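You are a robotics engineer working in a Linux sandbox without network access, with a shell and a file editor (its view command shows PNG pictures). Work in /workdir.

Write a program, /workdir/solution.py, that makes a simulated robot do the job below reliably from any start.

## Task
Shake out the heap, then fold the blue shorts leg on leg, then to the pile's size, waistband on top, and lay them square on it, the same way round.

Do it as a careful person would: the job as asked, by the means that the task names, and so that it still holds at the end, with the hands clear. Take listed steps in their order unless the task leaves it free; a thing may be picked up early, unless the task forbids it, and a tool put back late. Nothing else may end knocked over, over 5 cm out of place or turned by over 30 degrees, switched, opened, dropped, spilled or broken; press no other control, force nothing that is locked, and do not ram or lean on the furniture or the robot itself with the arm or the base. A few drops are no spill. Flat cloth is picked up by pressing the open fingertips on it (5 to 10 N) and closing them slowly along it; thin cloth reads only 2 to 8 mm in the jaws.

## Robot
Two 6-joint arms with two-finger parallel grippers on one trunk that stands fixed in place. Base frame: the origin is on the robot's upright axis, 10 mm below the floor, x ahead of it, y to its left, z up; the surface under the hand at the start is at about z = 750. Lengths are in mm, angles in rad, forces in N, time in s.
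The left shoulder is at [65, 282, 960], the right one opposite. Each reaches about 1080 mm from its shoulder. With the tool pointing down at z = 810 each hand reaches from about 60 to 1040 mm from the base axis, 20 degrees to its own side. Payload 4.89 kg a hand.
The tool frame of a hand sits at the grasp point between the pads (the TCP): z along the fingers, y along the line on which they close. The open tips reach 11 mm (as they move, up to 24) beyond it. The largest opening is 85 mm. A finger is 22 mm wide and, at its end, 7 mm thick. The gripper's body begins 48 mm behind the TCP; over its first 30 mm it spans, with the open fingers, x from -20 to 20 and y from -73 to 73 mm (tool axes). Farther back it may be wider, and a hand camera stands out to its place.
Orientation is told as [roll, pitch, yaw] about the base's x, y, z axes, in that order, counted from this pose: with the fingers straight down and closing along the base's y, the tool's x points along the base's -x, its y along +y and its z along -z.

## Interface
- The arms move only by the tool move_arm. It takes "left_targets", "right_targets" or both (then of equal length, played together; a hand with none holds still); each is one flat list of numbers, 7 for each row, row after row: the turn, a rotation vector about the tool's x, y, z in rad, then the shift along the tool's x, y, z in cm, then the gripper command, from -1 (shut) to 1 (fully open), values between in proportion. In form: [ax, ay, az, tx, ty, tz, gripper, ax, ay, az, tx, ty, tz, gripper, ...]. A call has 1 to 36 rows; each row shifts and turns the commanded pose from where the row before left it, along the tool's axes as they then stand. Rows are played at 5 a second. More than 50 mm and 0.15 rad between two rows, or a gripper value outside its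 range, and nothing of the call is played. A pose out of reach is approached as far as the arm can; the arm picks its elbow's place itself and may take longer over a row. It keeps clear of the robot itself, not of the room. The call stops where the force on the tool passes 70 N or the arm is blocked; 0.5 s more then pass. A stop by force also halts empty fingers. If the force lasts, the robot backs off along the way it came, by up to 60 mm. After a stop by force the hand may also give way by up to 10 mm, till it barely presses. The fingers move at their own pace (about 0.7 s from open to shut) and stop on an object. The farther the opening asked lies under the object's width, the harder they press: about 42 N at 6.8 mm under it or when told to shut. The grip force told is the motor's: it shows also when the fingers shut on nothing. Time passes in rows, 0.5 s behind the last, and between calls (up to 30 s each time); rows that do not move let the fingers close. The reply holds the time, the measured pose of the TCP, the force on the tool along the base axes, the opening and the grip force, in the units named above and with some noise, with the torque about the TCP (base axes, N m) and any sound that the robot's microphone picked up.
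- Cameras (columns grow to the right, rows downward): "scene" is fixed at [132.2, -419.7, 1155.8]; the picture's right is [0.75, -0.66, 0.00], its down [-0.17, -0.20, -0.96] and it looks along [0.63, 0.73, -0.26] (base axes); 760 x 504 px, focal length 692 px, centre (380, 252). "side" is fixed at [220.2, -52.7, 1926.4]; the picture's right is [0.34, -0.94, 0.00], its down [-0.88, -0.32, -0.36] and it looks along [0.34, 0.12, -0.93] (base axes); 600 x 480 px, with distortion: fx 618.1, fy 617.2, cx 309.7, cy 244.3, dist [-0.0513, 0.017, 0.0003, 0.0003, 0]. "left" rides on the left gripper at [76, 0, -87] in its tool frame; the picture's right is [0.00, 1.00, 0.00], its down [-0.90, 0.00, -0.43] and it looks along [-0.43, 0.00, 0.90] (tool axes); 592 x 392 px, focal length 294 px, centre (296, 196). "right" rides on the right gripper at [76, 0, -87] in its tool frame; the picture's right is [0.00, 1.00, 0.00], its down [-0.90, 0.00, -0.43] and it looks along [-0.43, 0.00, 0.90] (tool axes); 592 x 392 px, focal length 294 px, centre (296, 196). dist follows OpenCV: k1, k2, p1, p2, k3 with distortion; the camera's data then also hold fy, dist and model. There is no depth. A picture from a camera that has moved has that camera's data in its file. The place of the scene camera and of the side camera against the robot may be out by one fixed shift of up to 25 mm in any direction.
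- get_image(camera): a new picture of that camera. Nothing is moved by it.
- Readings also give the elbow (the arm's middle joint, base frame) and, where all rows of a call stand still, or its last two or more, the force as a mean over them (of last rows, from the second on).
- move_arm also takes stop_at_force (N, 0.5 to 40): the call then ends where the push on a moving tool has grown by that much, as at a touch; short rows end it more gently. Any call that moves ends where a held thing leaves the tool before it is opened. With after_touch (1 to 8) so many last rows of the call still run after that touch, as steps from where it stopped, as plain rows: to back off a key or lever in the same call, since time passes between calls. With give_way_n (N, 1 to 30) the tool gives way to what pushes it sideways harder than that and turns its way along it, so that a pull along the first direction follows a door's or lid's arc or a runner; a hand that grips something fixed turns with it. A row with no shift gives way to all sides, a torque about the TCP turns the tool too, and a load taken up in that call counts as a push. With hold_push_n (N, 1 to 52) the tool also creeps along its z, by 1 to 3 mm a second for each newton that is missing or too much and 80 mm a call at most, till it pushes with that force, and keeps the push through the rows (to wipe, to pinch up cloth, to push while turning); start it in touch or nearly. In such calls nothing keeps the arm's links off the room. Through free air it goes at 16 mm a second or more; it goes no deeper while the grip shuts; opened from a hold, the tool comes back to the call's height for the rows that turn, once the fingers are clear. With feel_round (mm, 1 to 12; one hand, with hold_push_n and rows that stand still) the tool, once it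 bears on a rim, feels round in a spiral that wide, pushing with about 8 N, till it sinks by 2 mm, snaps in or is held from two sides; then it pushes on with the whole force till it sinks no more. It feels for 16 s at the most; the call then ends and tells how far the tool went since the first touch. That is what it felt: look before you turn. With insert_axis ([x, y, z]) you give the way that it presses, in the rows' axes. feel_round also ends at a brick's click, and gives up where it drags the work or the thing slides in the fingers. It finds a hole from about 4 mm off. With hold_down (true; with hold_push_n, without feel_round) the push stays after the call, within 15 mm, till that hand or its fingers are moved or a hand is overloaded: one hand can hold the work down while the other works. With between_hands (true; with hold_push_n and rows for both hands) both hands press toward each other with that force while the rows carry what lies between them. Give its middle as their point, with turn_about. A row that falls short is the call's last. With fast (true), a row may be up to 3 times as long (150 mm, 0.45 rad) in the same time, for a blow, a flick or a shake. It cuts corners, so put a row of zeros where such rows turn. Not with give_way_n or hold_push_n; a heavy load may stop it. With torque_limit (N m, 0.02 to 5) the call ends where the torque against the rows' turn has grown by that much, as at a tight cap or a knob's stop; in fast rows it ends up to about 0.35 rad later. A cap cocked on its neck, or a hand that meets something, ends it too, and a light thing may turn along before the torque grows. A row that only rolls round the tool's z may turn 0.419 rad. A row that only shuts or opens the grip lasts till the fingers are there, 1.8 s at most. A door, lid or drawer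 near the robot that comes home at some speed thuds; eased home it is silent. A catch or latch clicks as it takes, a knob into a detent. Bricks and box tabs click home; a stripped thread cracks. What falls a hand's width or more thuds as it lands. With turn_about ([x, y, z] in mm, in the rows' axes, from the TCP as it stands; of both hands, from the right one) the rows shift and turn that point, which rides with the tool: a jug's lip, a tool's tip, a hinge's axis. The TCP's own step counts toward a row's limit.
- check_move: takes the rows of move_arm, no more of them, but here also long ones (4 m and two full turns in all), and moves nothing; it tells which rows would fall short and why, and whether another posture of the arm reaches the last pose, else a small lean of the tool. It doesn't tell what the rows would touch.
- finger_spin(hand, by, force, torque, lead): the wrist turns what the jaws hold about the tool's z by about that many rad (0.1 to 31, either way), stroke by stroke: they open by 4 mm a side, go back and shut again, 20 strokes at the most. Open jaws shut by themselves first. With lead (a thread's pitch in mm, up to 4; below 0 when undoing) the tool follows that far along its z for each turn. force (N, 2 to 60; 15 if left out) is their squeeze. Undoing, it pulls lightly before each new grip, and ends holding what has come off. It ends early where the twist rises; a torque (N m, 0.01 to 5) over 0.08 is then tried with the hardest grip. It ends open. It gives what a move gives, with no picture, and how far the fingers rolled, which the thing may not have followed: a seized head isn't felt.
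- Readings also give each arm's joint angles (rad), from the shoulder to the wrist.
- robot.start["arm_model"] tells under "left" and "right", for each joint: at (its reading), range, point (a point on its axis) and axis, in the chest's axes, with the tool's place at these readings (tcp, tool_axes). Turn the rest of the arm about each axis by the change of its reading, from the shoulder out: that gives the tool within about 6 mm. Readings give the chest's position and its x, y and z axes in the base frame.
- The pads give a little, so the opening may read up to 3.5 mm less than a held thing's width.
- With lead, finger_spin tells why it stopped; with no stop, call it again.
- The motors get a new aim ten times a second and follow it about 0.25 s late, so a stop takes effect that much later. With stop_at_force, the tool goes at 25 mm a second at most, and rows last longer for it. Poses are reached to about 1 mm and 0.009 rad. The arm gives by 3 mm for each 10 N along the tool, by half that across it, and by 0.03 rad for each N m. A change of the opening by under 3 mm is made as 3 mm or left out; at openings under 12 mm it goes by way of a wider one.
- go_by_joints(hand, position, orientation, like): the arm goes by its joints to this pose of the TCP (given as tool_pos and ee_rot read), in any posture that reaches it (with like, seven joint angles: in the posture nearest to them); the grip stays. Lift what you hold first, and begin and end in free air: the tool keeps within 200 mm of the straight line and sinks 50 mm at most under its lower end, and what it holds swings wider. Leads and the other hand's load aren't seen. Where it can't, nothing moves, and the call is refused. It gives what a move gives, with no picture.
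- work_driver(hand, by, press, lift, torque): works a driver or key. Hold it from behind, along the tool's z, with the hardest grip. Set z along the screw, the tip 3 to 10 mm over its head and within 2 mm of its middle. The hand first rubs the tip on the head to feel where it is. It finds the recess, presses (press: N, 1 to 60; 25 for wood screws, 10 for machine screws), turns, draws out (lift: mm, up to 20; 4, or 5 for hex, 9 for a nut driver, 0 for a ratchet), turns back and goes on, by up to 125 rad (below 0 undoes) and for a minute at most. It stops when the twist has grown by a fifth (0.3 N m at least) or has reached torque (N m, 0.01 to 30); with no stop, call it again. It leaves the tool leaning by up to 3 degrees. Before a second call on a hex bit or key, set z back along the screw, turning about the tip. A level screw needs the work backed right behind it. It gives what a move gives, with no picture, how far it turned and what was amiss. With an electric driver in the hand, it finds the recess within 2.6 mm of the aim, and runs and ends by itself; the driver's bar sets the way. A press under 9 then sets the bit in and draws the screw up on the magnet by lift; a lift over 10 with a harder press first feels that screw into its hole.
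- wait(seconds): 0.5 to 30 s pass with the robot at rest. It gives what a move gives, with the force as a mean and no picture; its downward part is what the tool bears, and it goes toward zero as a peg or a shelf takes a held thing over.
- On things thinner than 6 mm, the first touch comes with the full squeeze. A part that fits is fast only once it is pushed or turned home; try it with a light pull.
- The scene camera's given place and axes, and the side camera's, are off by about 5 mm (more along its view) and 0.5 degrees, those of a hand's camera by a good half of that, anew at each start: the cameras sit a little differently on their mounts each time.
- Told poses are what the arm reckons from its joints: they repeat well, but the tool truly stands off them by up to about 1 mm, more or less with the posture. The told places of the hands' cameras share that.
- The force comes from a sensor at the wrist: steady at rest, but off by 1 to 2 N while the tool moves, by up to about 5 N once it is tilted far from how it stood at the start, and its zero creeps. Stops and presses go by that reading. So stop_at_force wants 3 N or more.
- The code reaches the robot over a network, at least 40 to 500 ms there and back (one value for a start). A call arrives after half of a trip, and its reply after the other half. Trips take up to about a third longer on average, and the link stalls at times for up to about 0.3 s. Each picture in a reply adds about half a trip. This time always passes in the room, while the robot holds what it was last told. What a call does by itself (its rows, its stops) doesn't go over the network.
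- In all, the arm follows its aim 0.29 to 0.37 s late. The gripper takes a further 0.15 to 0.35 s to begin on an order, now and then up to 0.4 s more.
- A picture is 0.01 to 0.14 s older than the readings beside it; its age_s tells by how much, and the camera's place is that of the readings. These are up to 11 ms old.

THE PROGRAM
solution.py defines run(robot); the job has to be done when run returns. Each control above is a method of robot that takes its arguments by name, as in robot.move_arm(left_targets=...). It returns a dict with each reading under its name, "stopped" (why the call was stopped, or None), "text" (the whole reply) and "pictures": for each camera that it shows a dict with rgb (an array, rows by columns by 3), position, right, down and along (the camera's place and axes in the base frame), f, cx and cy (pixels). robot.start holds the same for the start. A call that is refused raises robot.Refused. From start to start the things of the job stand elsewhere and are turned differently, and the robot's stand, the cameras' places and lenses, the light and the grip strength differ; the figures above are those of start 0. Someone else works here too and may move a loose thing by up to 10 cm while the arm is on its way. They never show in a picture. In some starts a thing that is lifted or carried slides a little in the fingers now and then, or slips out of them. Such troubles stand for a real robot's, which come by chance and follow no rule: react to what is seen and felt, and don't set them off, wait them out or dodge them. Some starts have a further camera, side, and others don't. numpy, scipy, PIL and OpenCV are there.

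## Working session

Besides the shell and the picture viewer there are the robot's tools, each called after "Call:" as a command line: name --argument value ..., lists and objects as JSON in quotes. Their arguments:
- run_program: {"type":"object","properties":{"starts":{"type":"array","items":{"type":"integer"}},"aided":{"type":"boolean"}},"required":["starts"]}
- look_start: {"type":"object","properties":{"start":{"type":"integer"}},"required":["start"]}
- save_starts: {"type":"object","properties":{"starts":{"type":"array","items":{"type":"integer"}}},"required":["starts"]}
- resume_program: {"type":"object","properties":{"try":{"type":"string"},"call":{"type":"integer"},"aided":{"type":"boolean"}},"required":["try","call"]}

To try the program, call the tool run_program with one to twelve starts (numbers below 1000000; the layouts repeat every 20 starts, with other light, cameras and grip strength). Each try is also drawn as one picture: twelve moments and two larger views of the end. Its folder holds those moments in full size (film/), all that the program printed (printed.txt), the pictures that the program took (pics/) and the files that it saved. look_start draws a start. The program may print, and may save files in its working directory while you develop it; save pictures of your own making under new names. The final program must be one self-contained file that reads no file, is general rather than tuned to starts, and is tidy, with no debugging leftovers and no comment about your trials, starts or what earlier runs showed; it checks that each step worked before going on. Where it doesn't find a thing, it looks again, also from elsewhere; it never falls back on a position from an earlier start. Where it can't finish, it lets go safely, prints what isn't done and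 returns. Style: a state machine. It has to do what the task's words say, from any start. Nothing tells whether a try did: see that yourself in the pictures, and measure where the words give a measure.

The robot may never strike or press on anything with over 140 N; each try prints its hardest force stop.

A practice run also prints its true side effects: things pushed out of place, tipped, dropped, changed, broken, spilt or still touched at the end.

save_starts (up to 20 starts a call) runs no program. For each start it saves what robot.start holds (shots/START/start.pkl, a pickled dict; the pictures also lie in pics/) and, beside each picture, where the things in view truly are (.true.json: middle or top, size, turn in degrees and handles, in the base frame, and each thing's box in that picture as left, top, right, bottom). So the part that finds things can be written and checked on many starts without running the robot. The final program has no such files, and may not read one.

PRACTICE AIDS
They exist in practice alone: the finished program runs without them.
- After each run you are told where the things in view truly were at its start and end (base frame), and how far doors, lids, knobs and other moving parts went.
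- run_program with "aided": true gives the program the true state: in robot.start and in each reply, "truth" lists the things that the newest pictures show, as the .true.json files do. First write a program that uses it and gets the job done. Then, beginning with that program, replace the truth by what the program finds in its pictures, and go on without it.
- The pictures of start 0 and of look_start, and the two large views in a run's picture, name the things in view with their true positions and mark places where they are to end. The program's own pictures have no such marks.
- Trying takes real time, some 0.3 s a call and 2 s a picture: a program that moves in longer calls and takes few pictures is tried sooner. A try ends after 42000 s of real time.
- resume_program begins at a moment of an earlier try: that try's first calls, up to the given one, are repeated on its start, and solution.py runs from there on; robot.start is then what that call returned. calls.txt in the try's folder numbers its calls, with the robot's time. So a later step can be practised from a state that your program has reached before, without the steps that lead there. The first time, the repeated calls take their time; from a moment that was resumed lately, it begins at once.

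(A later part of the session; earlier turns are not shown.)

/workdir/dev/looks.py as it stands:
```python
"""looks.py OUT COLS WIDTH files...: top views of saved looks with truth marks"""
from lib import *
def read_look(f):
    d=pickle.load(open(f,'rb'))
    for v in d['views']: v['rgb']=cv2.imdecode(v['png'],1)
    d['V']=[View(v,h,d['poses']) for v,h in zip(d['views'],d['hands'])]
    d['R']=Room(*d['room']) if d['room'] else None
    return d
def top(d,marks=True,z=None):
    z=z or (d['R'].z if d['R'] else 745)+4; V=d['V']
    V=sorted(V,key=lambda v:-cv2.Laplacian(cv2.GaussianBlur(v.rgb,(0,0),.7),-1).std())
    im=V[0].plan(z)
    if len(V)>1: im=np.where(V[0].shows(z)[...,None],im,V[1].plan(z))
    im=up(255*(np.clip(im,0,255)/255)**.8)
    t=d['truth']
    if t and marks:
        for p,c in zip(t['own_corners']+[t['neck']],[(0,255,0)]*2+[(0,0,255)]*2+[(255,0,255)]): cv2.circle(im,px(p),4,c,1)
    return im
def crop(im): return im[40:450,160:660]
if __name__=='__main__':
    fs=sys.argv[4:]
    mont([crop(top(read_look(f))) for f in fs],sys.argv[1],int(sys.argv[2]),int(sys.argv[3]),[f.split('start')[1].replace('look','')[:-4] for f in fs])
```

Call:
run_program --starts '[40,41,42,43,44,45,46,47,48,49,50,51]' --aided true

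```text
start 40: the program ran to its end; ended at 103 s after 43 calls; force stops 0; side effects: gl shorts on the floor; picture: runs/009_start40/film.png
truly, at the start (base frame, mm): blue shorts middle [625.0, 84.0, 761.0], its own corners (two of the hem, then the upper outer ends) [[602.0, 130.0, 732.0], [600.0, 17.0, 732.0], [574.0, 24.0, 759.0], [571.0, 102.0, 732.0]], the middle of its top edge [651.0, 2.0, 780.0], 21% lying open; folded shorts middle [436.0, 412.0, 764.0], turned -79.0 degrees; folded shorts middle [432.0, 403.0, 747.0], turned -81.0 degrees; work board middle [441.0, 411.0, 735.0], turned -80.0 degrees; letter flap of flat 7 middle [614.0, -501.0, 1031.0], turned to -0.0 degrees (shut 0.0, open 80.0); letter box door of flat 5 middle [613.0, -501.0, 1122.0], turned to 0.0 degrees (shut 0.0, open 88.0); letter box door of flat 7 middle [613.0, -501.0, 997.0], turned to 0.0 degrees (shut 0.0, open 88.0); letter flap of flat 5 middle [614.0, -501.0, 1156.0], turned to -0.0 degrees (shut 0.0, open 80.0); letter box lock of flat 5 middle [515.0, -522.0, 1105.0], turned to 0.0 degrees (shut 0.0, open 90.0); letter box lock of flat 7 middle [515.0, -522.0, 980.0], turned to 0.0 degrees (shut 0.0, open 90.0)
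truly, at the end (base frame, mm): blue shorts middle [222.0, -230.0, 15.0], its own corners (two of the hem, then the upper outer ends) [[107.0, -161.0, 52.0], [254.0, -166.0, -4.0], [184.0, -404.0, -3.0], [443.0, -309.0, 8.0]], the middle of its top edge [281.0, -361.0, -5.0], 33% lying open; letter box door of flat 6 middle [344.0, -521.0, 1122.0], turned to 0.0 degrees (shut 0.0, open 88.0); letter flap of flat 5 middle [614.0, -501.0, 1156.0], turned to -0.0 degrees (shut 0.0, open 80.0)
truly, parts that move: letter flap of flat 7 turns from 0 (shut) to 80 (open) degrees: -0 at the start, -0 to -0 on the way, -0 at the end; letter box door of flat 5 turns from 0 (shut) to 88 (open) degrees: 0 at the start, 0 to 0 on the way, 0 at the end; letter box door of flat 7 turns from 0 (shut) to 88 (open) degrees: 0 at the start, 0 to 0 on the way, 0 at the end; letter flap of flat 5 turns from 0 (shut) to 80 (open) degrees: -0 at the start, -0 to -0 on the way, -0 at the end; letter box lock of flat 5 turns from 0 (shut) to 90 (open) degrees: 0 at the start, 0 to 0 on the way, 0 at the end; letter box lock of flat 7 turns from 0 (shut) to 90 (open) degrees: 0 at the start, 0 to 0 on the way, 0 at the end; letter box door of flat 6 turns from 0 (shut) to 88 (open) degrees: 0 at the start, 0 to 0 on the way, 0 at the end; letter box door of flat 8 turns from 0 (shut) to 88 (open) degrees: 0 at the start, 0 to 0 on the way, 0 at the end
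                             ~~~~~~~^^^
  File "solution.py", line 346, in outline
    ring = GRID_ORIGIN + CELL * max(contours, key=len)[:, 0, ::-1]
                                ~~~^^^^^^^^^^^^^^^^^^^
ValueError: max() iterable argument is empty

start 41: the program ran to its end; ended at 222 s after 87 calls; force stops 0; side effects: none; picture: runs/009_start41/film.png
truly, at the start (base frame, mm): blue shorts middle [655.0, -136.0, 772.0], its own corners (two of the hem, then the upper outer ends) [[607.0, -121.0, 740.0], [605.0, -239.0, 740.0], [712.0, -259.0, 743.0], [748.0, -113.0, 742.0]], the middle of its top edge [670.0, -213.0, 740.0], 18% lying open; folded shorts middle [528.0, 194.0, 772.0], turned -95.0 degrees; folded shorts middle [519.0, 183.0, 756.0], turned -97.0 degrees; work board middle [533.0, 191.0, 744.0], turned -96.0 degrees; guest towel middle [817.0, -687.0, 763.0], its own corners [[777.0, -685.0, 742.0], [897.0, -771.0, 742.0], [934.0, -649.0, 742.0], [661.0, -664.0, 742.0]], 26% lying open
truly, at the end (base frame, mm): blue shorts middle [617.0, -314.0, 744.0], its own corners (two of the hem, then the upper outer ends) [[363.0, -569.0, 754.0], [481.0, -72.0, 740.0], [841.0, -142.0, 761.0], [814.0, -513.0, 758.0]], the middle of its top edge [838.0, -332.0, 753.0], 89% lying open
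truly, parts that move: letter box door of flat 7 turns from 0 (shut) to 88 (open) degrees: 0 at the start, 0 to 0 on the way, 0 at the end

start 42: the program ran to its end; ended at 50 s after 21 calls; force stops 0; side effects: gl shorts on the floor; picture: runs/009_start42/film.png
truly, at the start (base frame, mm): blue shorts middle [653.0, 76.0, 776.0], its own corners (two of the hem, then the upper outer ends) [[677.0, 29.0, 747.0], [677.0, 142.0, 747.0], [703.0, 136.0, 774.0], [707.0, 58.0, 747.0]], the middle of its top edge [626.0, 157.0, 795.0], 21% lying open; folded shorts middle [396.0, 392.0, 778.0], turned -83.0 degrees; letter box door of flat 5 middle [624.0, -499.0, 1137.0], turned to 0.0 degrees (shut 0.0, open 88.0); folded shorts middle [390.0, 378.0, 762.0], turned -86.0 degrees; letter flap of flat 5 middle [624.0, -500.0, 1170.0], turned to -0.0 degrees (shut 0.0, open 80.0); letter flap of flat 7 middle [624.0, -500.0, 1045.0], turned to -0.0 degrees (shut 0.0, open 80.0); work board middle [401.0, 390.0, 750.0], turned -85.0 degrees; letter box door of flat 7 middle [624.0, -499.0, 1012.0], turned to 0.0 degrees (shut 0.0, open 88.0); letter box lock of flat 7 middle [526.0, -522.0, 995.0], turned to 0.0 degrees (shut 0.0, open 90.0); work board middle [860.0, 246.0, 1370.0], turned -85.0 degrees
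truly, at the end (base frame, mm): blue shorts middle [220.0, -230.0, 34.0], its own corners (two of the hem, then the upper outer ends) [[106.0, -277.0, 52.0], [181.0, -186.0, 32.0], [339.0, -88.0, 13.0], [225.0, -180.0, 8.0]], the middle of its top edge [305.0, -217.0, 7.0], 26% lying open; letter box door of flat 6 middle [355.0, -524.0, 1137.0], turned to 0.0 degrees (shut 0.0, open 88.0); letter flap of flat 5 middle [624.0, -500.0, 1170.0], turned to -0.0 degrees (shut 0.0, open 80.0); work board middle [860.0, 246.0, 1370.0], turned -85.0 degrees; letter box lock of flat 5 middle [526.0, -522.0, 1120.0], turned to 0.0 degrees (shut 0.0, open 90.0)
truly, parts that move: letter box door of flat 5 turns from 0 (shut) to 88 (open) degrees: 0 at the start, 0 to 0 on the way, 0 at the end; letter flap of flat 5 turns from 0 (shut) to 80 (open) degrees: -0 at the start, -0 to -0 on the way, -0 at the end; letter flap of flat 7 turns from 0 (shut) to 80 (open) degrees: -0 at the start, -0 to -0 on the way, -0 at the end; letter box door of flat 7 turns from 0 (shut) to 88 (open) degrees: 0 at the start, 0 to 0 on the way, 0 at the end; letter box lock of flat 7 turns from 0 (shut) to 90 (open) degrees: 0 at the start, 0 to 0 on the way, 0 at the end; letter box door of flat 6 turns from 0 (shut) to 88 (open) degrees: 0 at the start, 0 to 0 on the way, 0 at the end; letter box lock of flat 5 turns from 0 (shut) to 90 (open) degrees: 0 at the start, 0 to 0 on the way, 0 at the end; letter box door of flat 8 turns from 0 (shut) to 88 (open) degrees: 0 at the start, 0 to 0 on the way, 0 at the end
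                             ~~~~~~~^^^
  File "solution.py", line 346, in outline
    ring = GRID_ORIGIN + CELL * max(contours, key=len)[:, 0, ::-1]
                                ~~~^^^^^^^^^^^^^^^^^^^
ValueError: max() iterable argument is empty

start 43: the program ran to its end; ended at 221 s after 87 calls; force stops 0; side effects: none; picture: runs/009_start43/film.png
truly, at the start (base frame, mm): blue shorts middle [655.0, -40.0, 772.0], its own corners (two of the hem, then the upper outer ends) [[671.0, -90.0, 743.0], [689.0, 22.0, 743.0], [714.0, 11.0, 771.0], [705.0, -67.0, 743.0]], the middle of its top edge [642.0, 45.0, 791.0], 21% lying open; folded shorts middle [508.0, 337.0, 775.0], turned -78.0 degrees; folded shorts middle [502.0, 334.0, 758.0], turned -81.0 degrees; work board middle [514.0, 335.0, 746.0], turned -79.0 degrees
truly, at the end (base frame, mm): blue shorts middle [592.0, -163.0, 753.0], its own corners (two of the hem, then the upper outer ends) [[705.0, -252.0, 774.0], [421.0, -277.0, 743.0], [393.0, -48.0, 745.0], [634.0, -90.0, 744.0]], the middle of its top edge [503.0, 21.0, 744.0], 55% lying open
truly, parts that move: letter box door of flat 8 turns from 0 (shut) to 88 (open) degrees: 0 at the start, 0 to 0 on the way, 0 at the end; letter box lock of flat 7 turns from 0 (shut) to 90 (open) degrees: 0 at the start, 0 to 0 on the way, 0 at the end; letter box door of flat 7 turns from 0 (shut) to 88 (open) degrees: 0 at the start, 0 to 0 on the way, 0 at the end; letter flap of flat 7 turns from 0 (shut) to 80 (open) degrees: -0 at the start, -0 to -0 on the way, -0 at the end; letter box door of flat 5 turns from 0 (shut) to 88 (open) degrees: 0 at the start, 0 to 0 on the way, 0 at the end

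start 44: the program ran to its end; ended at 267 s after 107 calls; force stops 0; side effects: none; picture: runs/009_start44/film.png
truly, at the start (base frame, mm): blue shorts middle [630.0, -33.0, 765.0], its own corners (two of the hem, then the upper outer ends) [[678.0, -48.0, 733.0], [682.0, 70.0, 733.0], [575.0, 91.0, 736.0], [537.0, -55.0, 735.0]], the middle of its top edge [616.0, 44.0, 733.0], 18% lying open; folded shorts middle [475.0, 376.0, 765.0], turned -98.0 degrees; folded shorts middle [465.0, 368.0, 748.0], turned -101.0 degrees; work board middle [480.0, 373.0, 736.0], turned -99.0 degrees; work board middle [880.0, 112.0, 1356.0], turned -95.0 degrees; guest towel middle [794.0, -547.0, 755.0], its own corners [[754.0, -545.0, 735.0], [873.0, -632.0, 735.0], [911.0, -510.0, 735.0], [639.0, -522.0, 734.0]], 26% lying open; letter box door of flat 8 middle [250.0, -560.0, 998.0], turned to 0.0 degrees (shut 0.0, open 88.0)
truly, at the end (base frame, mm): blue shorts middle [548.0, -303.0, 747.0], its own corners (two of the hem, then the upper outer ends) [[430.0, -389.0, 741.0], [396.0, -198.0, 745.0], [506.0, -379.0, 777.0], [805.0, -279.0, 777.0]], the middle of its top edge [673.0, -334.0, 759.0], 35% lying open
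truly, parts that move: letter box door of flat 8 turns from 0 (shut) to 88 (open) degrees: 0 at the start, 0 to 0 on the way, 0 at the end; letter box lock of flat 7 turns from 0 (shut) to 90 (open) degrees: 0 at the start, 0 to 0 on the way, 0 at the end; letter flap of flat 8 turns from 0 (shut) to 80 (open) degrees: -0 at the start, -0 to -0 on the way, -0 at the end; letter box door of flat 7 turns from 0 (shut) to 88 (open) degrees: 0 at the start, 0 to 0 on the way, 0 at the end; letter flap of flat 7 turns from 0 (shut) to 80 (open) degrees: -0 at the start, -0 to -0 on the way, -0 at the end; letter box door of flat 5 turns from 0 (shut) to 88 (open) degrees: 0 at the start, 0 to 0 on the way, 0 at the end

start 45: the program ran to its end; ended at 257 s after 102 calls; force stops 0; side effects: none; picture: runs/009_start45/film.png
truly, at the start (base frame, mm): blue shorts middle [637.0, 47.0, 772.0], its own corners (two of the hem, then the upper outer ends) [[686.0, 39.0, 740.0], [673.0, 156.0, 740.0], [564.0, 162.0, 743.0], [547.0, 12.0, 742.0]], the middle of its top edge [612.0, 121.0, 740.0], 18% lying open; folded shorts middle [439.0, 421.0, 772.0], turned -86.0 degrees; folded shorts middle [433.0, 407.0, 755.0], turned -88.0 degrees; work board middle [445.0, 419.0, 743.0], turned -87.0 degrees; letter box door of flat 5 middle [604.0, -512.0, 1130.0], turned to 0.0 degrees (shut 0.0, open 88.0); letter flap of flat 7 middle [604.0, -513.0, 1039.0], turned to -0.0 degrees (shut 0.0, open 80.0); letter flap of flat 5 middle [604.0, -513.0, 1164.0], turned to -0.0 degrees (shut 0.0, open 80.0); letter box door of flat 7 middle [604.0, -512.0, 1005.0], turned to 0.0 degrees (shut 0.0, open 88.0); letter box lock of flat 5 middle [505.0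, -532.0, 1114.0], turned to 0.0 degrees (shut 0.0, open 90.0); letter box lock of flat 7 middle [505.0, -532.0, 989.0], turned to 0.0 degrees (shut 0.0, open 90.0); letter box door of flat 6 middle [334.0, -528.0, 1130.0], turned to 0.0 degrees (shut 0.0, open 88.0); letter box door of flat 8 middle [334.0, -528.0, 1005.0], turned to 0.0 degrees (shut 0.0, open 88.0)
truly, at the end (base frame, mm): blue shorts middle [462.0, 3.0, 758.0], its own corners (two of the hem, then the upper outer ends) [[823.0, 36.0, 757.0], [329.0, -77.0, 740.0], [474.0, -103.0, 740.0], [453.0, 96.0, 740.0]], the middle of its top edge [414.0, 80.0, 740.0], 35% lying open; letter flap of flat 5 middle [604.0, -513.0, 1164.0], turned to -0.0 degrees (shut 0.0, open 80.0); letter box door of flat 6 middle [334.0, -528.0, 1130.0], turned to 0.0 degrees (shut 0.0, open 88.0)
truly, parts that move: letter box door of flat 5 turns from 0 (shut) to 88 (open) degrees: 0 at the start, 0 to 0 on the way, 0 at the end; letter flap of flat 7 turns from 0 (shut) to 80 (open) degrees: -0 at the start, -0 to -0 on the way, -0 at the end; letter flap of flat 5 turns from 0 (shut) to 80 (open) degrees: -0 at the start, -0 to -0 on the way, -0 at the end; letter box door of flat 7 turns from 0 (shut) to 88 (open) degrees: 0 at the start, 0 to 0 on the way, 0 at the end; letter box lock of flat 5 turns from 0 (shut) to 90 (open) degrees: 0 at the start, 0 to 0 on the way, 0 at the end; letter box lock of flat 7 turns from 0 (shut) to 90 (open) degrees: 0 at the start, 0 to 0 on the way, 0 at the end; letter box door of flat 6 turns from 0 (shut) to 88 (open) degrees: 0 at the start, 0 to 0 on the way, 0 at the end; letter box door of flat 8 turns from 0 (shut) to 88 (open) degrees: 0 at the start, 0 to 0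 on the way, -0 at the end

start 46: the program ran to its end; ended at 259 s after 111 calls; force stops 0; side effects: none; picture: runs/009_start46/film.png
truly, at the start (base frame, mm): blue shorts middle [604.0, 29.0, 771.0], its own corners (two of the hem, then the upper outer ends) [[585.0, 78.0, 742.0], [573.0, -34.0, 742.0], [548.0, -25.0, 769.0], [552.0, 53.0, 742.0]], the middle of its top edge [621.0, -55.0, 790.0], 21% lying open; folded shorts middle [464.0, 404.0, 773.0], turned -97.0 degrees; folded shorts middle [456.0, 398.0, 757.0], turned -99.0 degrees; work board middle [469.0, 400.0, 745.0], turned -98.0 degrees
truly, at the end (base frame, mm): blue shorts middle [711.0, -114.0, 759.0], its own corners (two of the hem, then the upper outer ends) [[796.0, -353.0, 755.0], [759.0, 131.0, 775.0], [594.0, -86.0, 742.0], [766.0, -331.0, 758.0]], the middle of its top edge [618.0, -207.0, 742.0], 30% lying open; work board middle [856.0, 161.0, 1365.0], turned -92.0 degrees
truly, parts that move: letter box door of flat 8 turns from 0 (shut) to 88 (open) degrees: 0 at the start, 0 to 0 on the way, 0 at the end; letter box lock of flat 7 turns from 0 (shut) to 90 (open) degrees: 0 at the start, 0 to 0 on the way, 0 at the end; letter flap of flat 8 turns from 0 (shut) to 80 (open) degrees: -0 at the start, -0 to -0 on the way, -0 at the end; letter box door of flat 7 turns from 0 (shut) to 88 (open) degrees: 0 at the start, 0 to 0 on the way, 0 at the end; letter flap of flat 7 turns from 0 (shut) to 80 (open) degrees: -0 at the start, -0 to -0 on the way, -0 at the end; letter box door of flat 6 turns from 0 (shut) to 88 (open) degrees: 0 at the start, 0 to 0 on the way, 0 at the end; letter box lock of flat 5 turns from 0 (shut) to 90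 (open) degrees: 0 at the start, 0 to 0 on the way, 0 at the end; letter flap of flat 5 turns from 0 (shut) to 80 (open) degrees: -0 at the start, -0 to -0 on the way, -0 at the end

start 47: the program ran to its end; ended at 241 s after 94 calls; force stops 0; side effects: none; picture: runs/009_start47/film.png
truly, at the start (base frame, mm): blue shorts middle [644.0, -89.0, 777.0], its own corners (two of the hem, then the upper outer ends) [[629.0, -39.0, 748.0], [608.0, -150.0, 748.0], [583.0, -139.0, 775.0], [594.0, -62.0, 748.0]], the middle of its top edge [654.0, -175.0, 796.0], 21% lying open; letter box door of flat 7 middle [529.0, -662.0, 1013.0], turned to 0.0 degrees (shut 0.0, open 88.0); letter flap of flat 7 middle [529.0, -663.0, 1047.0], turned to -0.0 degrees (shut 0.0, open 80.0); letter box door of flat 5 middle [529.0, -662.0, 1138.0], turned to 0.0 degrees (shut 0.0, open 88.0); letter flap of flat 5 middle [529.0, -663.0, 1172.0], turned to -0.0 degrees (shut 0.0, open 80.0); letter box lock of flat 7 middle [428.0, -666.0, 997.0], turned to 0.0 degrees (shut 0.0, open 90.0); folded shorts middle [545.0, 272.0, 780.0], turned -104.0 degrees; folded shorts middle [539.0, 269.0, 763.0], turned -107.0 degrees; work board middle [550.0, 268.0, 751.0], turned -106.0 degrees; guest towel middle [805.0, -634.0, 770.0], its own corners [[764.0, -631.0, 750.0], [881.0, -720.0, 750.0], [923.0, -599.0, 749.0], [650.0, -605.0, 749.0]], 26% lying open; letter box door of flat 8 middle [260.0, -634.0, 1013.0], turned to 0.0 degrees (shut 0.0, open 88.0); letter flap of flat 8 middle [261.0, -635.0, 1047.0], turned to -0.0 degrees (shut 0.0, open 80.0); letter box door of flat 6 middle [260.0, -634.0, 1138.0], turned to 0.0 degrees (shut 0.0, open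 88.0); letter flap of flat 6 middle [261.0, -635.0, 1172.0], turned to -0.0 degrees (shut 0.0, open 80.0)
truly, at the end (base frame, mm): blue shorts middle [616.0, -248.0, 751.0], its own corners (two of the hem, then the upper outer ends) [[426.0, 49.0, 760.0], [367.0, -513.0, 749.0], [815.0, -452.0, 763.0], [849.0, -84.0, 767.0]], the middle of its top edge [846.0, -258.0, 757.0], 91% lying open
truly, parts that move: letter box door of flat 7 turns from 0 (shut) to 88 (open) degrees: 0 at the start, 0 to 0 on the way, 0 at the end; letter flap of flat 7 turns from 0 (shut) to 80 (open) degrees: -0 at the start, -0 to -0 on the way, -0 at the end; letter box door of flat 5 turns from 0 (shut) to 88 (open) degrees: 0 at the start, 0 to 0 on the way, 0 at the end; letter flap of flat 5 turns from 0 (shut) to 80 (open) degrees: -0 at the start, -0 to -0 on the way, -0 at the end; letter box lock of flat 7 turns from 0 (shut) to 90 (open) degrees: 0 at the start, 0 to 0 on the way, 0 at the end; letter box door of flat 8 turns from 0 (shut) to 88 (open) degrees: 0 at the start, 0 to 0 on the way, 0 at the end; letter flap of flat 8 turns from 0 (shut) to 80 (open) degrees: -0 at the start, -0 to -0 on the way, -0 at the end; letter box door of flat 6 turns from 0 (shut) to 88 (open) degrees: 0 at the start, 0 to 0 on the way, 0 at the end

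start 48: the program ran to its end; ended at 292 s after 111 calls; force stops 0; side effects: none; picture: runs/009_start48/film.png
truly, at the start (base frame, mm): blue shorts middle [647.0, 21.0, 772.0], its own corners (two of the hem, then the upper outer ends) [[598.0, 28.0, 740.0], [614.0, -88.0, 740.0], [723.0, -91.0, 743.0], [736.0, 58.0, 742.0]], the middle of its top edge [674.0, -52.0, 740.0], 18% lying open; folded shorts middle [454.0, 342.0, 772.0], turned -93.0 degrees; folded shorts middle [448.0, 338.0, 755.0], turned -95.0 degrees; work board middle [459.0, 339.0, 743.0], turned -94.0 degrees
truly, at the end (base frame, mm): blue shorts middle [635.0, -106.0, 746.0], its own corners (two of the hem, then the upper outer ends) [[807.0, 209.0, 761.0], [867.0, -404.0, 745.0], [449.0, -313.0, 749.0], [414.0, 52.0, 755.0]], the middle of its top edge [412.0, -127.0, 744.0], 69% lying open
truly, parts that move: letter box door of flat 8 turns from 0 (shut) to 88 (open) degrees: 0 at the start, 0 to 0 on the way, 0 at the end; letter box lock of flat 7 turns from 0 (shut) to 90 (open) degrees: 0 at the start, 0 to 0 on the way, 0 at the end; letter flap of flat 8 turns from 0 (shut) to 80 (open) degrees: -0 at the start, -0 to -0 on the way, -0 at the end; letter box door of flat 7 turns from 0 (shut) to 88 (open) degrees: 0 at the start, 0 to 0 on the way, 0 at the end; letter flap of flat 7 turns from 0 (shut) to 80 (open) degrees: -0 at the start, -0 to -0 on the way, -0 at the end; letter flap of flat 5 turns from 0 (shut) to 80 (open) degrees: -0 at the start, -0 to -0 on the way, -0 at the end; letter box door of flat 5 turns from 0 (shut) to 88 (open) degrees: 0 at the start, 0 to 0 on the way, 0 at the end; letter box door of flat 6 turns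 from 0 (shut) to 88 (open) degrees: 0 at the start, 0 to 0 on the way, 0 at the end

start 49: the program ran to its end; ended at 204 s after 87 calls; force stops 0; side effects: none; picture: runs/009_start49/film.png
truly, at the start (base frame, mm): blue shorts middle [674.0, -104.0, 777.0], its own corners (two of the hem, then the upper outer ends) [[689.0, -154.0, 748.0], [710.0, -43.0, 748.0], [735.0, -54.0, 776.0], [724.0, -132.0, 748.0]], the middle of its top edge [664.0, -18.0, 796.0], 21% lying open; letter box door of flat 7 middle [532.0, -661.0, 1013.0], turned to 0.0 degrees (shut 0.0, open 88.0); letter flap of flat 7 middle [532.0, -662.0, 1047.0], turned to -0.0 degrees (shut 0.0, open 80.0); letter box door of flat 5 middle [532.0, -661.0, 1138.0], turned to 0.0 degrees (shut 0.0, open 88.0); letter box lock of flat 7 middle [431.0, -664.0, 997.0], turned to 0.0 degrees (shut 0.0, open 90.0); letter flap of flat 5 middle [532.0, -662.0, 1172.0], turned to -0.0 degrees (shut 0.0, open 80.0); letter box lock of flat 5 middle [431.0, -664.0, 1122.0], turned to 0.0 degrees (shut 0.0, open 90.0); folded shorts middle [527.0, 263.0, 780.0], turned -99.0 degrees; folded shorts middle [518.0, 255.0, 763.0], turned -102.0 degrees; work board middle [532.0, 259.0, 751.0], turned -101.0 degrees; letter box door of flat 8 middle [264.0, -632.0, 1013.0], turned to 0.0 degrees (shut 0.0, open 88.0); letter flap of flat 8 middle [264.0, -633.0, 1047.0], turned to -0.0 degrees (shut 0.0, open 80.0); letter box door of flat 6 middle [264.0, -632.0, 1138.0], turned to 0.0 degrees (shut 0.0, open 88.0); letter flap of flat 6 middle [264.0, -633.0, 1172.0], turned to -0.0 degrees (shut 0.0, open 80.0); guest towel middle [808.0, -634.0, 770.0], its own corners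 [[768.0, -630.0, 750.0], [884.0, -720.0, 750.0], [926.0, -600.0, 750.0], [653.0, -605.0, 749.0]], 26% lying open
truly, at the end (base frame, mm): blue shorts middle [625.0, -247.0, 751.0], its own corners (two of the hem, then the upper outer ends) [[388.0, -466.0, 748.0], [436.0, 66.0, 761.0], [848.0, -87.0, 775.0], [812.0, -450.0, 767.0]], the middle of its top edge [845.0, -277.0, 755.0], 90% lying open
truly, parts that move: letter box door of flat 7 turns from 0 (shut) to 88 (open) degrees: 0 at the start, 0 to 0 on the way, 0 at the end; letter flap of flat 7 turns from 0 (shut) to 80 (open) degrees: -0 at the start, -0 to -0 on the way, -0 at the end; letter box door of flat 5 turns from 0 (shut) to 88 (open) degrees: 0 at the start, 0 to 0 on the way, 0 at the end; letter box lock of flat 7 turns from 0 (shut) to 90 (open) degrees: 0 at the start, 0 to 0 on the way, 0 at the end; letter flap of flat 5 turns from 0 (shut) to 80 (open) degrees: -0 at the start, -0 to -0 on the way, -0 at the end; letter box lock of flat 5 turns from 0 (shut) to 90 (open) degrees: 0 at the start, 0 to 0 on the way, 0 at the end; letter box door of flat 8 turns from 0 (shut) to 88 (open) degrees: 0 at the start, 0 to 0 on the way, 0 at the end; letter flap of flat 8 turns from 0 (shut) to 80 (open) degrees: -0 at the start, -0 to -0 on the way, -0 at the end

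start 50: the program ran to its end; ended at 251 s after 98 calls; force stops 0; side effects: none; picture: runs/009_start50/film.png
truly, at the start (base frame, mm): blue shorts middle [629.0, 4.0, 767.0], its own corners (two of the hem, then the upper outer ends) [[646.0, -45.0, 738.0], [662.0, 67.0, 738.0], [687.0, 57.0, 765.0], [680.0, -21.0, 738.0]], the middle of its top edge [614.0, 89.0, 786.0], 21% lying open; folded shorts middle [433.0, 416.0, 769.0], turned -92.0 degrees; folded shorts middle [425.0, 403.0, 753.0], turned -95.0 degrees; work board middle [438.0, 414.0, 741.0], turned -93.0 degrees; letter box door of flat 7 middle [516.0, -560.0, 1003.0], turned to 0.0 degrees (shut 0.0, open 88.0); letter flap of flat 7 middle [516.0, -561.0, 1036.0], turned to -0.0 degrees (shut 0.0, open 80.0); letter box door of flat 5 middle [516.0, -560.0, 1128.0], turned to 0.0 degrees (shut 0.0, open 88.0); letter flap of flat 5 middle [516.0, -561.0, 1161.0], turned to -0.0 degrees (shut 0.0, open 80.0); letter box lock of flat 7 middle [415.0, -568.0, 986.0], turned to 0.0 degrees (shut 0.0, open 90.0); letter box lock of flat 5 middle [415.0, -568.0, 1111.0], turned to 0.0 degrees (shut 0.0, open 90.0); guest towel middle [790.0, -519.0, 760.0], its own corners [[749.0, -517.0, 739.0], [870.0, -601.0, 739.0], [906.0, -478.0, 739.0], [634.0, -497.0, 739.0]], 26% lying open
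truly, at the end (base frame, mm): blue shorts middle [588.0, -126.0, 741.0], its own corners (two of the hem, then the upper outer ends) [[429.0, 112.0, 741.0], [378.0, -381.0, 745.0], [798.0, -325.0, 752.0], [794.0, 21.0, 768.0]], the middle of its top edge [824.0, -131.0, 747.0], 89% lying open
truly, parts that move: letter box door of flat 7 turns from 0 (shut) to 88 (open) degrees: 0 at the start, 0 to 0 on the way, 0 at the end; letter flap of flat 7 turns from 0 (shut) to 80 (open) degrees: -0 at the start, -0 to -0 on the way, -0 at the end; letter box door of flat 5 turns from 0 (shut) to 88 (open) degrees: 0 at the start, 0 to 0 on the way, 0 at the end; letter flap of flat 5 turns from 0 (shut) to 80 (open) degrees: -0 at the start, -0 to -0 on the way, -0 at the end; letter box lock of flat 7 turns from 0 (shut) to 90 (open) degrees: 0 at the start, 0 to 0 on the way, 0 at the end; letter box lock of flat 5 turns from 0 (shut) to 90 (open) degrees: 0 at the start, 0 to 0 on the way, 0 at the end; letter box door of flat 8 turns from 0 (shut) to 88 (open) degrees: 0 at the start, 0 to 0 on the way, 0 at the end; letter flap of flat 8 turns from 0 (shut) to 80 (open) degrees: -0 at the start, -0 to -0 on the way, -0 at the end

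start 51: the program ran to its end; ended at 45 s after 21 calls; force stops 0; side effects: gl shorts on the floor; picture: runs/009_start51/film.png
truly, at the start (base frame, mm): blue shorts middle [673.0, 36.0, 774.0], its own corners (two of the hem, then the upper outer ends) [[698.0, -10.0, 745.0], [697.0, 103.0, 744.0], [723.0, 97.0, 772.0], [728.0, 19.0, 745.0]], the middle of its top edge [646.0, 118.0, 793.0], 21% lying open; folded shorts middle [426.0, 385.0, 776.0], turned -78.0 degrees; folded shorts middle [422.0, 375.0, 760.0], turned -80.0 degrees; work board middle [432.0, 383.0, 748.0], turned -79.0 degrees
truly, at the end (base frame, mm): blue shorts middle [277.0, -278.0, 23.0], its own corners (two of the hem, then the upper outer ends) [[-29.0, -289.0, 14.0], [445.0, -238.0, 20.0], [311.0, -319.0, 5.0], [187.0, -125.0, 53.0]], the middle of its top edge [229.0, -246.0, 8.0], 43% lying open
truly, parts that move: letter box door of flat 8 turns from 0 (shut) to 88 (open) degrees: 0 at the start, 0 to 0 on the way, 0 at the end; letter box lock of flat 7 turns from 0 (shut) to 90 (open) degrees: 0 at the start, 0 to 0 on the way, 0 at the end; letter flap of flat 8 turns from 0 (shut) to 80 (open) degrees: -0 at the start, -0 to -0 on the way, -0 at the end; letter box lock of flat 8 turns from 0 (shut) to 90 (open) degrees: 0 at the start, 0 to 0 on the way, 0 at the end; letter box door of flat 7 turns from 0 (shut) to 88 (open) degrees: 0 at the start, 0 to 0 on the way, 0 at the end; letter flap of flat 7 turns from 0 (shut) to 80 (open) degrees: -0 at the start, -0 to -0 on the way, -0 at the end; letter box door of flat 6 turns from 0 (shut) to 88 (open) degrees: 0 at the start, 0 to 0 on the way, 0 at the end
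                             ~~~~~~~^^^
  File "solution.py", line 346, in outline
    ring = GRID_ORIGIN + CELL * max(contours, key=len)[:, 0, ::-1]
                                ~~~^^^^^^^^^^^^^^^^^^^
ValueError: max() iterable argument is empty
```

```bash
cd /workdir; for s in 42 51; do grep "^#" runs/009_start$s/log.txt | tail -7 | head -5 | cut -c1-230; done; grep "^#\|SPAN" runs/009_start40/log.txt | tail -12 | head -10| cut -c1-250; grep -H "STOP" runs/009*/log.txt | grep -v stop_at_force | cut -c15-200; python3 dev/looks.py v/a.jpg 8 250 $(for s in 41 43 44 45 46 47 48 49 50; do for k in 03 04 05 06 07 08 09 10; do f=runs/009_start$s/look$k.pkl; [ -f $f ] && echo $f || echo runs/009_start$s/look02.pkl; done; done)
```

```text
#13 t32.3 w246 n6 {'hold_push_n': 7.0}  | r [780, -9, 771] F[-0.5, 0.3, 6.3] o6.5
#14 t35.9 w305 n14 {'fast': True}  | r [318, -219, 1487] F[1.8, 0.0, -2.5] o5.7
#15 t37.7 w331 n8 {'fast': True} STOP stopped in row 5 (right hand): the held thing left the tool; the comma | r [319, -219, 1439] F[2.5, 0.5, -0.1] o0.0
#16 t42.9 w396 n21   | r [849, 186, 789] F[1.8, 0.4, 0.2] o0.0
#17 t44.5 w418 n1   | r [849, 186, 789] F[2.0, 0.4, -0.1] o40.0
#13 t28.3 w202 n6 {'hold_push_n': 7.0}  | r [800, -49, 769] F[-1.5, -2.0, 6.8] o6.5
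#14 t32.0 w264 n15 {'fast': True}  | r [336, -265, 1484] F[-0.4, 0.5, -3.2] o5.4
#15 t33.0 w282 n8 {'fast': True} STOP stopped in row 1 (right hand): the held thing left the tool; the comma | r [336, -265, 1464] F[0.4, 0.4, -0.5] o0.0
#16 t38.1 w349 n22   | r [866, 140, 788] F[0.0, -0.4, -0.3] o0.0
#17 t39.6 w368 n1   | r [866, 140, 787] F[-0.3, 0.0, -0.1] o40.1
#28 t71.5 w848 n1   | r [842, 166, 772] F[0.0, -0.3, 0.7] o40.0
#29 t73.3 w874 n5   | r [843, 166, 860] F[-0.1, 0.1, -0.2] o40.0
#30 t76.6 w887 n12 {'fast': True}  | l [421, 170, 1378] F[0.2, 0.1, -0.7] o85.2 | r [418, -169, 1376] F[0.8, 0.4, -0.1] o85.2
#33 t79.6 w890 n8 {'fast': True}  | l [329, 260, 1204] F[0.1, -0.3, 0.5] o85.2 | r [435, -34, 898] F[0.5, 0.0, 0.6] o60.4
#34 t81.7 w903 n7   | r [436, -33, 759] F[0.4, 0.5, 0.7] o60.4
#35 t85.3 w966 n6 {'hold_push_n': 7.0}  | r [437, -32, 758] F[0.6, 0.8, 7.5] o8.8
#36 t88.6 w1031 n13 {'fast': True} STOP stopped in row 13 (right hand): the held thing left the tool; the comm | r [307, -224, 1471] F[-0.1, 0.2, 0.1] o0.0
#37 t91.0 w1063 n8 {'fast': True}  | r [306, -224, 1471] F[0.2, -0.5, -0.1] o0.0
#38 t96.2 w1123 n22   | r [842, 167, 774] F[0.8, -0.3, 0.1] o0.0
#39 t97.8 w1142 n1   | r [842, 167, 774] F[0.1, 0.1, 0.1] o40.0
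40/log.txt:#36 t88.6 w1031 n13 {'fast': True} STOP stopped in row 13 (right hand): the held thing left the tool; the comm | r [307, -224, 1471] F[-0.1, 0.2, 0.1] o0.0
42/log.txt:#15 t37.7 w331 n8 {'fast': True} STOP stopped in row 5 (right hand): the held thing left the tool; the comma | r [319, -219, 1439] F[2.5, 0.5, -0.1] o0.0
44/log.txt:#36 t87.4 w1017 n13 {'fast': True} STOP stopped in row 12 (right hand): the held thing left the tool; the comm | r [298, -234, 1404] F[-0.5, 0.2, -0.4] o0.0
44/log.txt:#80 t200.5 w2682 n6 {'hold_push_n': 7.0} STOP stopped in row 5 (left hand): the held thing left the tool; the comman | l [860, 71, 756] F[-0.1, 0.0, 2.2] o11.2 | r [478, -56, 
48/log.txt:#14 t32.6 w253 n14 {'fast': True} STOP stopped in row 5 (right hand): the held thing left the tool; the comma | r [544, -72, 976] F[-0.6, 0.1, -0.4] o0.0
51/log.txt:#15 t33.0 w282 n8 {'fast': True} STOP stopped in row 1 (right hand): the held thing left the tool; the comma | r [336, -265, 1464] F[0.4, 0.4, -0.5] o0.0
```

View /workdir/v/a.jpg

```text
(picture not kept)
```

```bash
cd /workdir; cat > dev/brief.py <<'EOF'
"""brief.py logs...: one line per action with jaw openings"""
import sys,re
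for f in sys.argv[1:]:
    print('\n==',f.split('/')[-2],end='')
    for l in open(f):
        if l.startswith('#'):
            o=[float(x) for x in re.findall(r' o([\d.]+)',l)]
            if min(o)<25: print(' '+('P' if 'hold_push' in l else '')+'/'.join('%.1f'%x for x in o if x<25)+('!' if 'STOP' in l and 'stop_at' not in l else ''),end='')
        elif l.startswith('LOOK'): print('\n L'+l.split()[1],end='')
        elif l[:4].isupper() and l[0]!=' ': print(' '+re.sub(r'(\.\d)\d+',r'\1',l.split('[')[0].strip())[:70],end='')
EOF
python3 dev/brief.py runs/009*/log.txt | sed 's/STATE //; s/area [0-9]* //; s/depth [0-9.]* //' | cut -c1-150
```

```text
== 009_start40 VAR 0
 L1 ROOM
 L2 heap long 308.0 SINGLE P8.4 7.2 7.2 7.6
 L3 single long 508.7 SINGLE P7.6 7.2 7.2 7.2
 L4 single long 551.3 SINGLE P8.8 0.0! 0.0 0.0
 L5
== 009_start41 VAR 0
 L1 ROOM
 L2 heap long 240.6 SINGLE P2.5 2.1 2.1 2.1
 L3 single long 581.0 SINGLE P3.6 3.6 3.6 3.6
 L4 single long 652.5 DOUBLE False P6.1/4.0 5.1/4.0 5.5/4.4 SPAN 668.7 569.8 5.1/4.0 5.1/4.0 5.1/3.6 5.1/3.6 5.1/3.6
 L5 hems long 648.7 DOUBLE True P9.1/4.8 4.0/4.4 4.0/4.4 SPAN 334.4 326.4 4.0/4.4 4.0/4.4 4.0/4.4
 L6 waist long 656.3 DOUBLE False P4.0/3.6 4.0/3.2 4.0/3.2 SPAN 632.9 527.4 4.0/3.2 4.0/3.2 4.0/2.9 4.0/2.9 4.0/3.2
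 L7 hems long 657.1 DOUBLE True P4.4/9.1 4.0/4.8 4.0/4.8 SPAN 339.6 331.6 4.0/4.8 4.4/4.8
 L8 waist long 646.5 depth 463.2
== 009_start42 VAR 1
 L1 ROOM
 L2 heap long 299.5 SINGLE P6.5 5.7 0.0! 0.0
 L3
== 009_start43 VAR 0
 L1 ROOM
 L2 heap long 300.3 SINGLE P6.9 4.8 4.8 4.8
 L3 single long 596.1 SINGLE P4.8 2.8 2.8 2.8
 L4 single long 637.7 DOUBLE False P2.8/5.2 2.8/4.8 2.8/0.0 SPAN 690.0 594.7 2.8/0.0 2.8/0.0 2.8/0.0 2.8/0.0 2.8/0.0
 L5 hems long 624.4 DOUBLE True P4.3/3.2 2.8/2.8 2.8/2.8 SPAN 420.0 412.0 2.8/2.8 2.8/2.8 2.8/2.8
 L6 waist long 563.0 DOUBLE False P6.4/8.0 6.0/5.2 6.0/5.2 SPAN 405.7 300 6.0/5.2 6.0/5.2 6.0/5.2 6.0/5.2 6.0/5.2
 L7 hems long 562.0 DOUBLE True P4.1/4.3 3.6/4.3 3.6/4.3 SPAN 264.8 256.8 3.6/4.3 3.6/4.3
 L8 waist long 524.7 depth 457.9
== 009_start44 VAR 0
 L1 ROOM
 L2 heap long 257.2 SINGLE P7.6 4.3 4.3 4.3
 L3 single long 564.8 SINGLE P10.1 7.2 7.2 7.2
 L4 single long 498.8 SINGLE P7.6 0.0! 0.0 0.0
 L5 single long 361.2 SINGLE P14.8 9.7 9.7 9.7
 L6 single long 524.0 DOUBLE False P14.4/7.6 10.4/6.8 10.4/6.8 SPAN 518.3 382.3 10.4/6.8 10.4/6.8 10.4/6.8 10.4/6.8 11.5/6.8
 L7 hems long 492.5 DOUBLE False P0.0/7.6
 L8 hems long 491.1 DOUBLE False P11.2/15.1! 0.0/6.5 0.0/6.5 SPAN 699.9 606.2 0.0/6.5 0.0/6.5 0.0/6.5 0.0/6.5 0.0/6.5
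 L9 hems long 460.6 DOUBLE False P8.3/7.2 7.6/6.5 4.3/6.5 SPAN 435.3 300 0.0/6.5 0.0/6.5 0.0/6.5 0.0/6.5 0.0/6.5
 L10
== 009_start45 VAR 1
 L1 ROOM
 L2 heap long 252.9 SINGLE P4.2 3.4 3.4 3.4
 L3 single long 621.2 SINGLE P6.5 2.7 2.7 2.7
 L4 single long 643.5 DOUBLE False P6.5/6.5 6.1/4.2 0.0/4.2 SPAN 661.1 560.9 0.0/4.2 0.0/4.2 0.0/4.2 0.0/4.2 0.0/4.2
 L5 hems long 535.5 DOUBLE False P5.7/4.6 4.9/4.2 4.9/4.2 SPAN 536.1 406.2 4.9/4.2 4.9/4.2 4.9/4.2 4.9/4.2 4.9/4.2
 L6 hems long 541.3 DOUBLE True P4.2/4.2 4.2/3.4 3.4/3.0 SPAN 174.0 166.0 3.4/3.0 3.4/3.0
 L7 waist long 537.0 DOUBLE False P2.3/9.5 2.3/9.1 2.3/8.7 SPAN 334.4 300 2.3/8.7 2.3/8.7 2.3/8.7 2.3/8.7 2.3/8.7
 L8 hems long 559.2 DOUBLE True P8.0/7.2 7.6/6.8 7.6/0.0 SPAN 218.3 210.3 7.6/0.0 7.6/0.0 7.6/0.0
 L9 waist long 583.7 depth 575.7
== 009_start46 VAR 1
 L1 ROOM
 L2 heap long 299.8 SINGLE P6.7 4.8 4.8 4.8
 L3 single long 501.6 SINGLE P10.0 7.8 7.8 7.8
 L4 single long 524.3 SINGLE P6.7 3.7 3.7 3.7
 L5 single long 543.4 SINGLE P6.3 5.9 5.9 5.5
 L6 single long 561.4 DOUBLE False P10.0/6.3 8.9/4.8 8.9/4.8 SPAN 524.5 390.7 8.9/4.8 8.9/4.8 8.9/4.8 8.9/4.8 8.9/4.8
 L7 hems long 486.0 DOUBLE True P3.7/3.0 3.3/2.2 3.3/2.2 SPAN 196.0 188.0 3.3/2.2 3.3/2.2
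 L8 waist long 514.2 DOUBLE False P5.9/3.7 3.3/3.7 3.3/3.7 SPAN 227.7 219.7 3.3/3.7 3.3/3.7 3.3/3.7 3.3/3.7 3.3/3.7
 L9 hems long 553.8 DOUBLE False P7.0/6.3 5.9/4.4 5.9/4.4 SPAN 603.6 491.8 5.9/4.4 5.9/4.4 5.9/4.4 5.9/4.4 5.9/4.4
 L10
== 009_start47 VAR 0
 L1 ROOM
 L2 heap long 306.8 SINGLE P7.6 5.7 5.7 5.7
 L3 single long 472.8 SINGLE P8.9 6.5 6.5 6.5
 L4 single long 525.2 SINGLE P5.9 4.3 4.3 4.3
 L5 single long 573.4 DOUBLE False P3.5/3.5 3.5/3.5 3.5/3.5 SPAN 627.1 520.4 3.5/3.5 3.5/3.5 3.5/3.5 3.5/3.5 3.5/3.5
 L6 hems long 668.9 DOUBLE False P4.9/1.1
 L7 hems long 661.2 DOUBLE False P4.1/2.7 4.1/2.7 4.1/2.7 SPAN 699.9 606.2 4.1/2.7 4.1/2.7 4.1/2.7 4.1/2.7 4.1/2.7
 L8 hems long 673.1 DOUBLE True P6.5/3.5 4.3/3.5 4.9/3.5 SPAN 337.2 329.2 4.9/3.5 4.9/3.5 4.9/3.5
 L9 waist long 650.2 depth 470.2
== 009_start48 VAR 0
 L1 ROOM
 L2 heap long 243.7 SINGLE P7.5 0.0! 0.0 0.0
 L3 single long 246.3 SINGLE P1.2
 L4 single long 249.0 SINGLE P7.2 5.2 5.2 4.8
 L5 single long 457.1 SINGLE P7.5 6.8 6.8 6.8
 L6 single long 474.3 DOUBLE False P6.4/8.1 4.8/5.6 4.8/0.0 SPAN 525.2 391.6 4.8/0.0 4.8/0.0 4.8/0.0 4.8/0.0 4.8/0.0
 L7 hems long 498.0 DOUBLE False P7.5/5.2 3.6/2.9 3.6/2.9 SPAN 501.1 358.6 3.6/2.9 3.6/2.9 3.6/2.9 3.6/2.9 3.6/2.9
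 L8 hems long 550.8 DOUBLE False P6.8/6.0 5.2/2.9 5.2/2.9 SPAN 580.8 463.5 5.2/2.9 5.2/2.9 5.2/2.9 5.2/2.9 5.2/2.9
 L9 hems long 604.7 DOUBLE False P4.0/3.6 3.6/3.2 3.6/3.2 SPAN 696.7 602.4 3.6/3.2 3.6/3.2 3.6/3.2 3.6/3.2 4.0/3.2
 L10
== 009_start49 VAR 1
 L1 ROOM
 L2 heap long 307.4 SINGLE P3.9 3.9 3.9 3.9
 L3 single long 594.3 SINGLE P4.4 4.4 4.4 4.4
 L4 single long 638.5 DOUBLE False P7.5/3.1 6.8/3.1 6.8/3.1 SPAN 638.2 533.7 6.8/3.1 6.8/3.1 6.8/3.1 6.8/3.1 6.8/3.1
 L5 hems long 636.4 DOUBLE True P4.4/8.8 3.6/8.1 3.6/6.0 SPAN 343.4 335.4 3.6/2.9 3.6/2.3
 L6 waist long 602.5 DOUBLE False P5.2/7.3 4.7/4.7 4.7/4.7 SPAN 602.3 490.2 4.7/4.7 4.7/4.7 4.7/4.7 4.7/4.7 4.7/4.7
 L7 hems long 609.8 DOUBLE True P4.4/3.9 4.4/3.9 4.4/3.9 SPAN 341.3 333.3 4.4/3.9 4.4/3.9 4.4/3.9
 L8 waist long 640.0 depth 462.6
== 009_start50 VAR 0
 L1 ROOM
 L2 heap long 304.4 SINGLE P4.8 4.8 4.8 4.8
 L3 single long 524.4 SINGLE P4.0 4.0 4.0 4.0
 L4 single long 546.9 SINGLE P5.6 4.4 4.4 4.4
 L5 single long 594.6 DOUBLE False P4.8/4.0 3.2/4.0 3.2/4.0 SPAN 639.2 534.8 3.2/4.0 3.2/4.0 3.2/4.0 3.2/4.0 3.2/4.0
 L6 hems long 588.4 DOUBLE True P3.6/4.0 3.6/3.6 3.6/3.6 SPAN 420.0 412.0 3.6/3.6 3.6/3.6 3.6/3.6
 L7 waist long 620.0 DOUBLE False P6.0/4.8 3.6/4.4 3.6/4.8 SPAN 617.6 508.8 3.6/4.8 3.6/4.8 3.6/4.4 3.6/4.4 3.6/4.8
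 L8 hems long 615.5 DOUBLE True P4.0/4.0 4.0/3.6 4.0/3.6 SPAN 308.5 300.5 4.0/3.6 4.0/3.6
 L9 waist long 605.8 depth 468.7
== 009_start51 VAR 1
 L1 ROOM
 L2 heap long 301.6 SINGLE P6.5 5.4 0.0! 0.0
 L3
```

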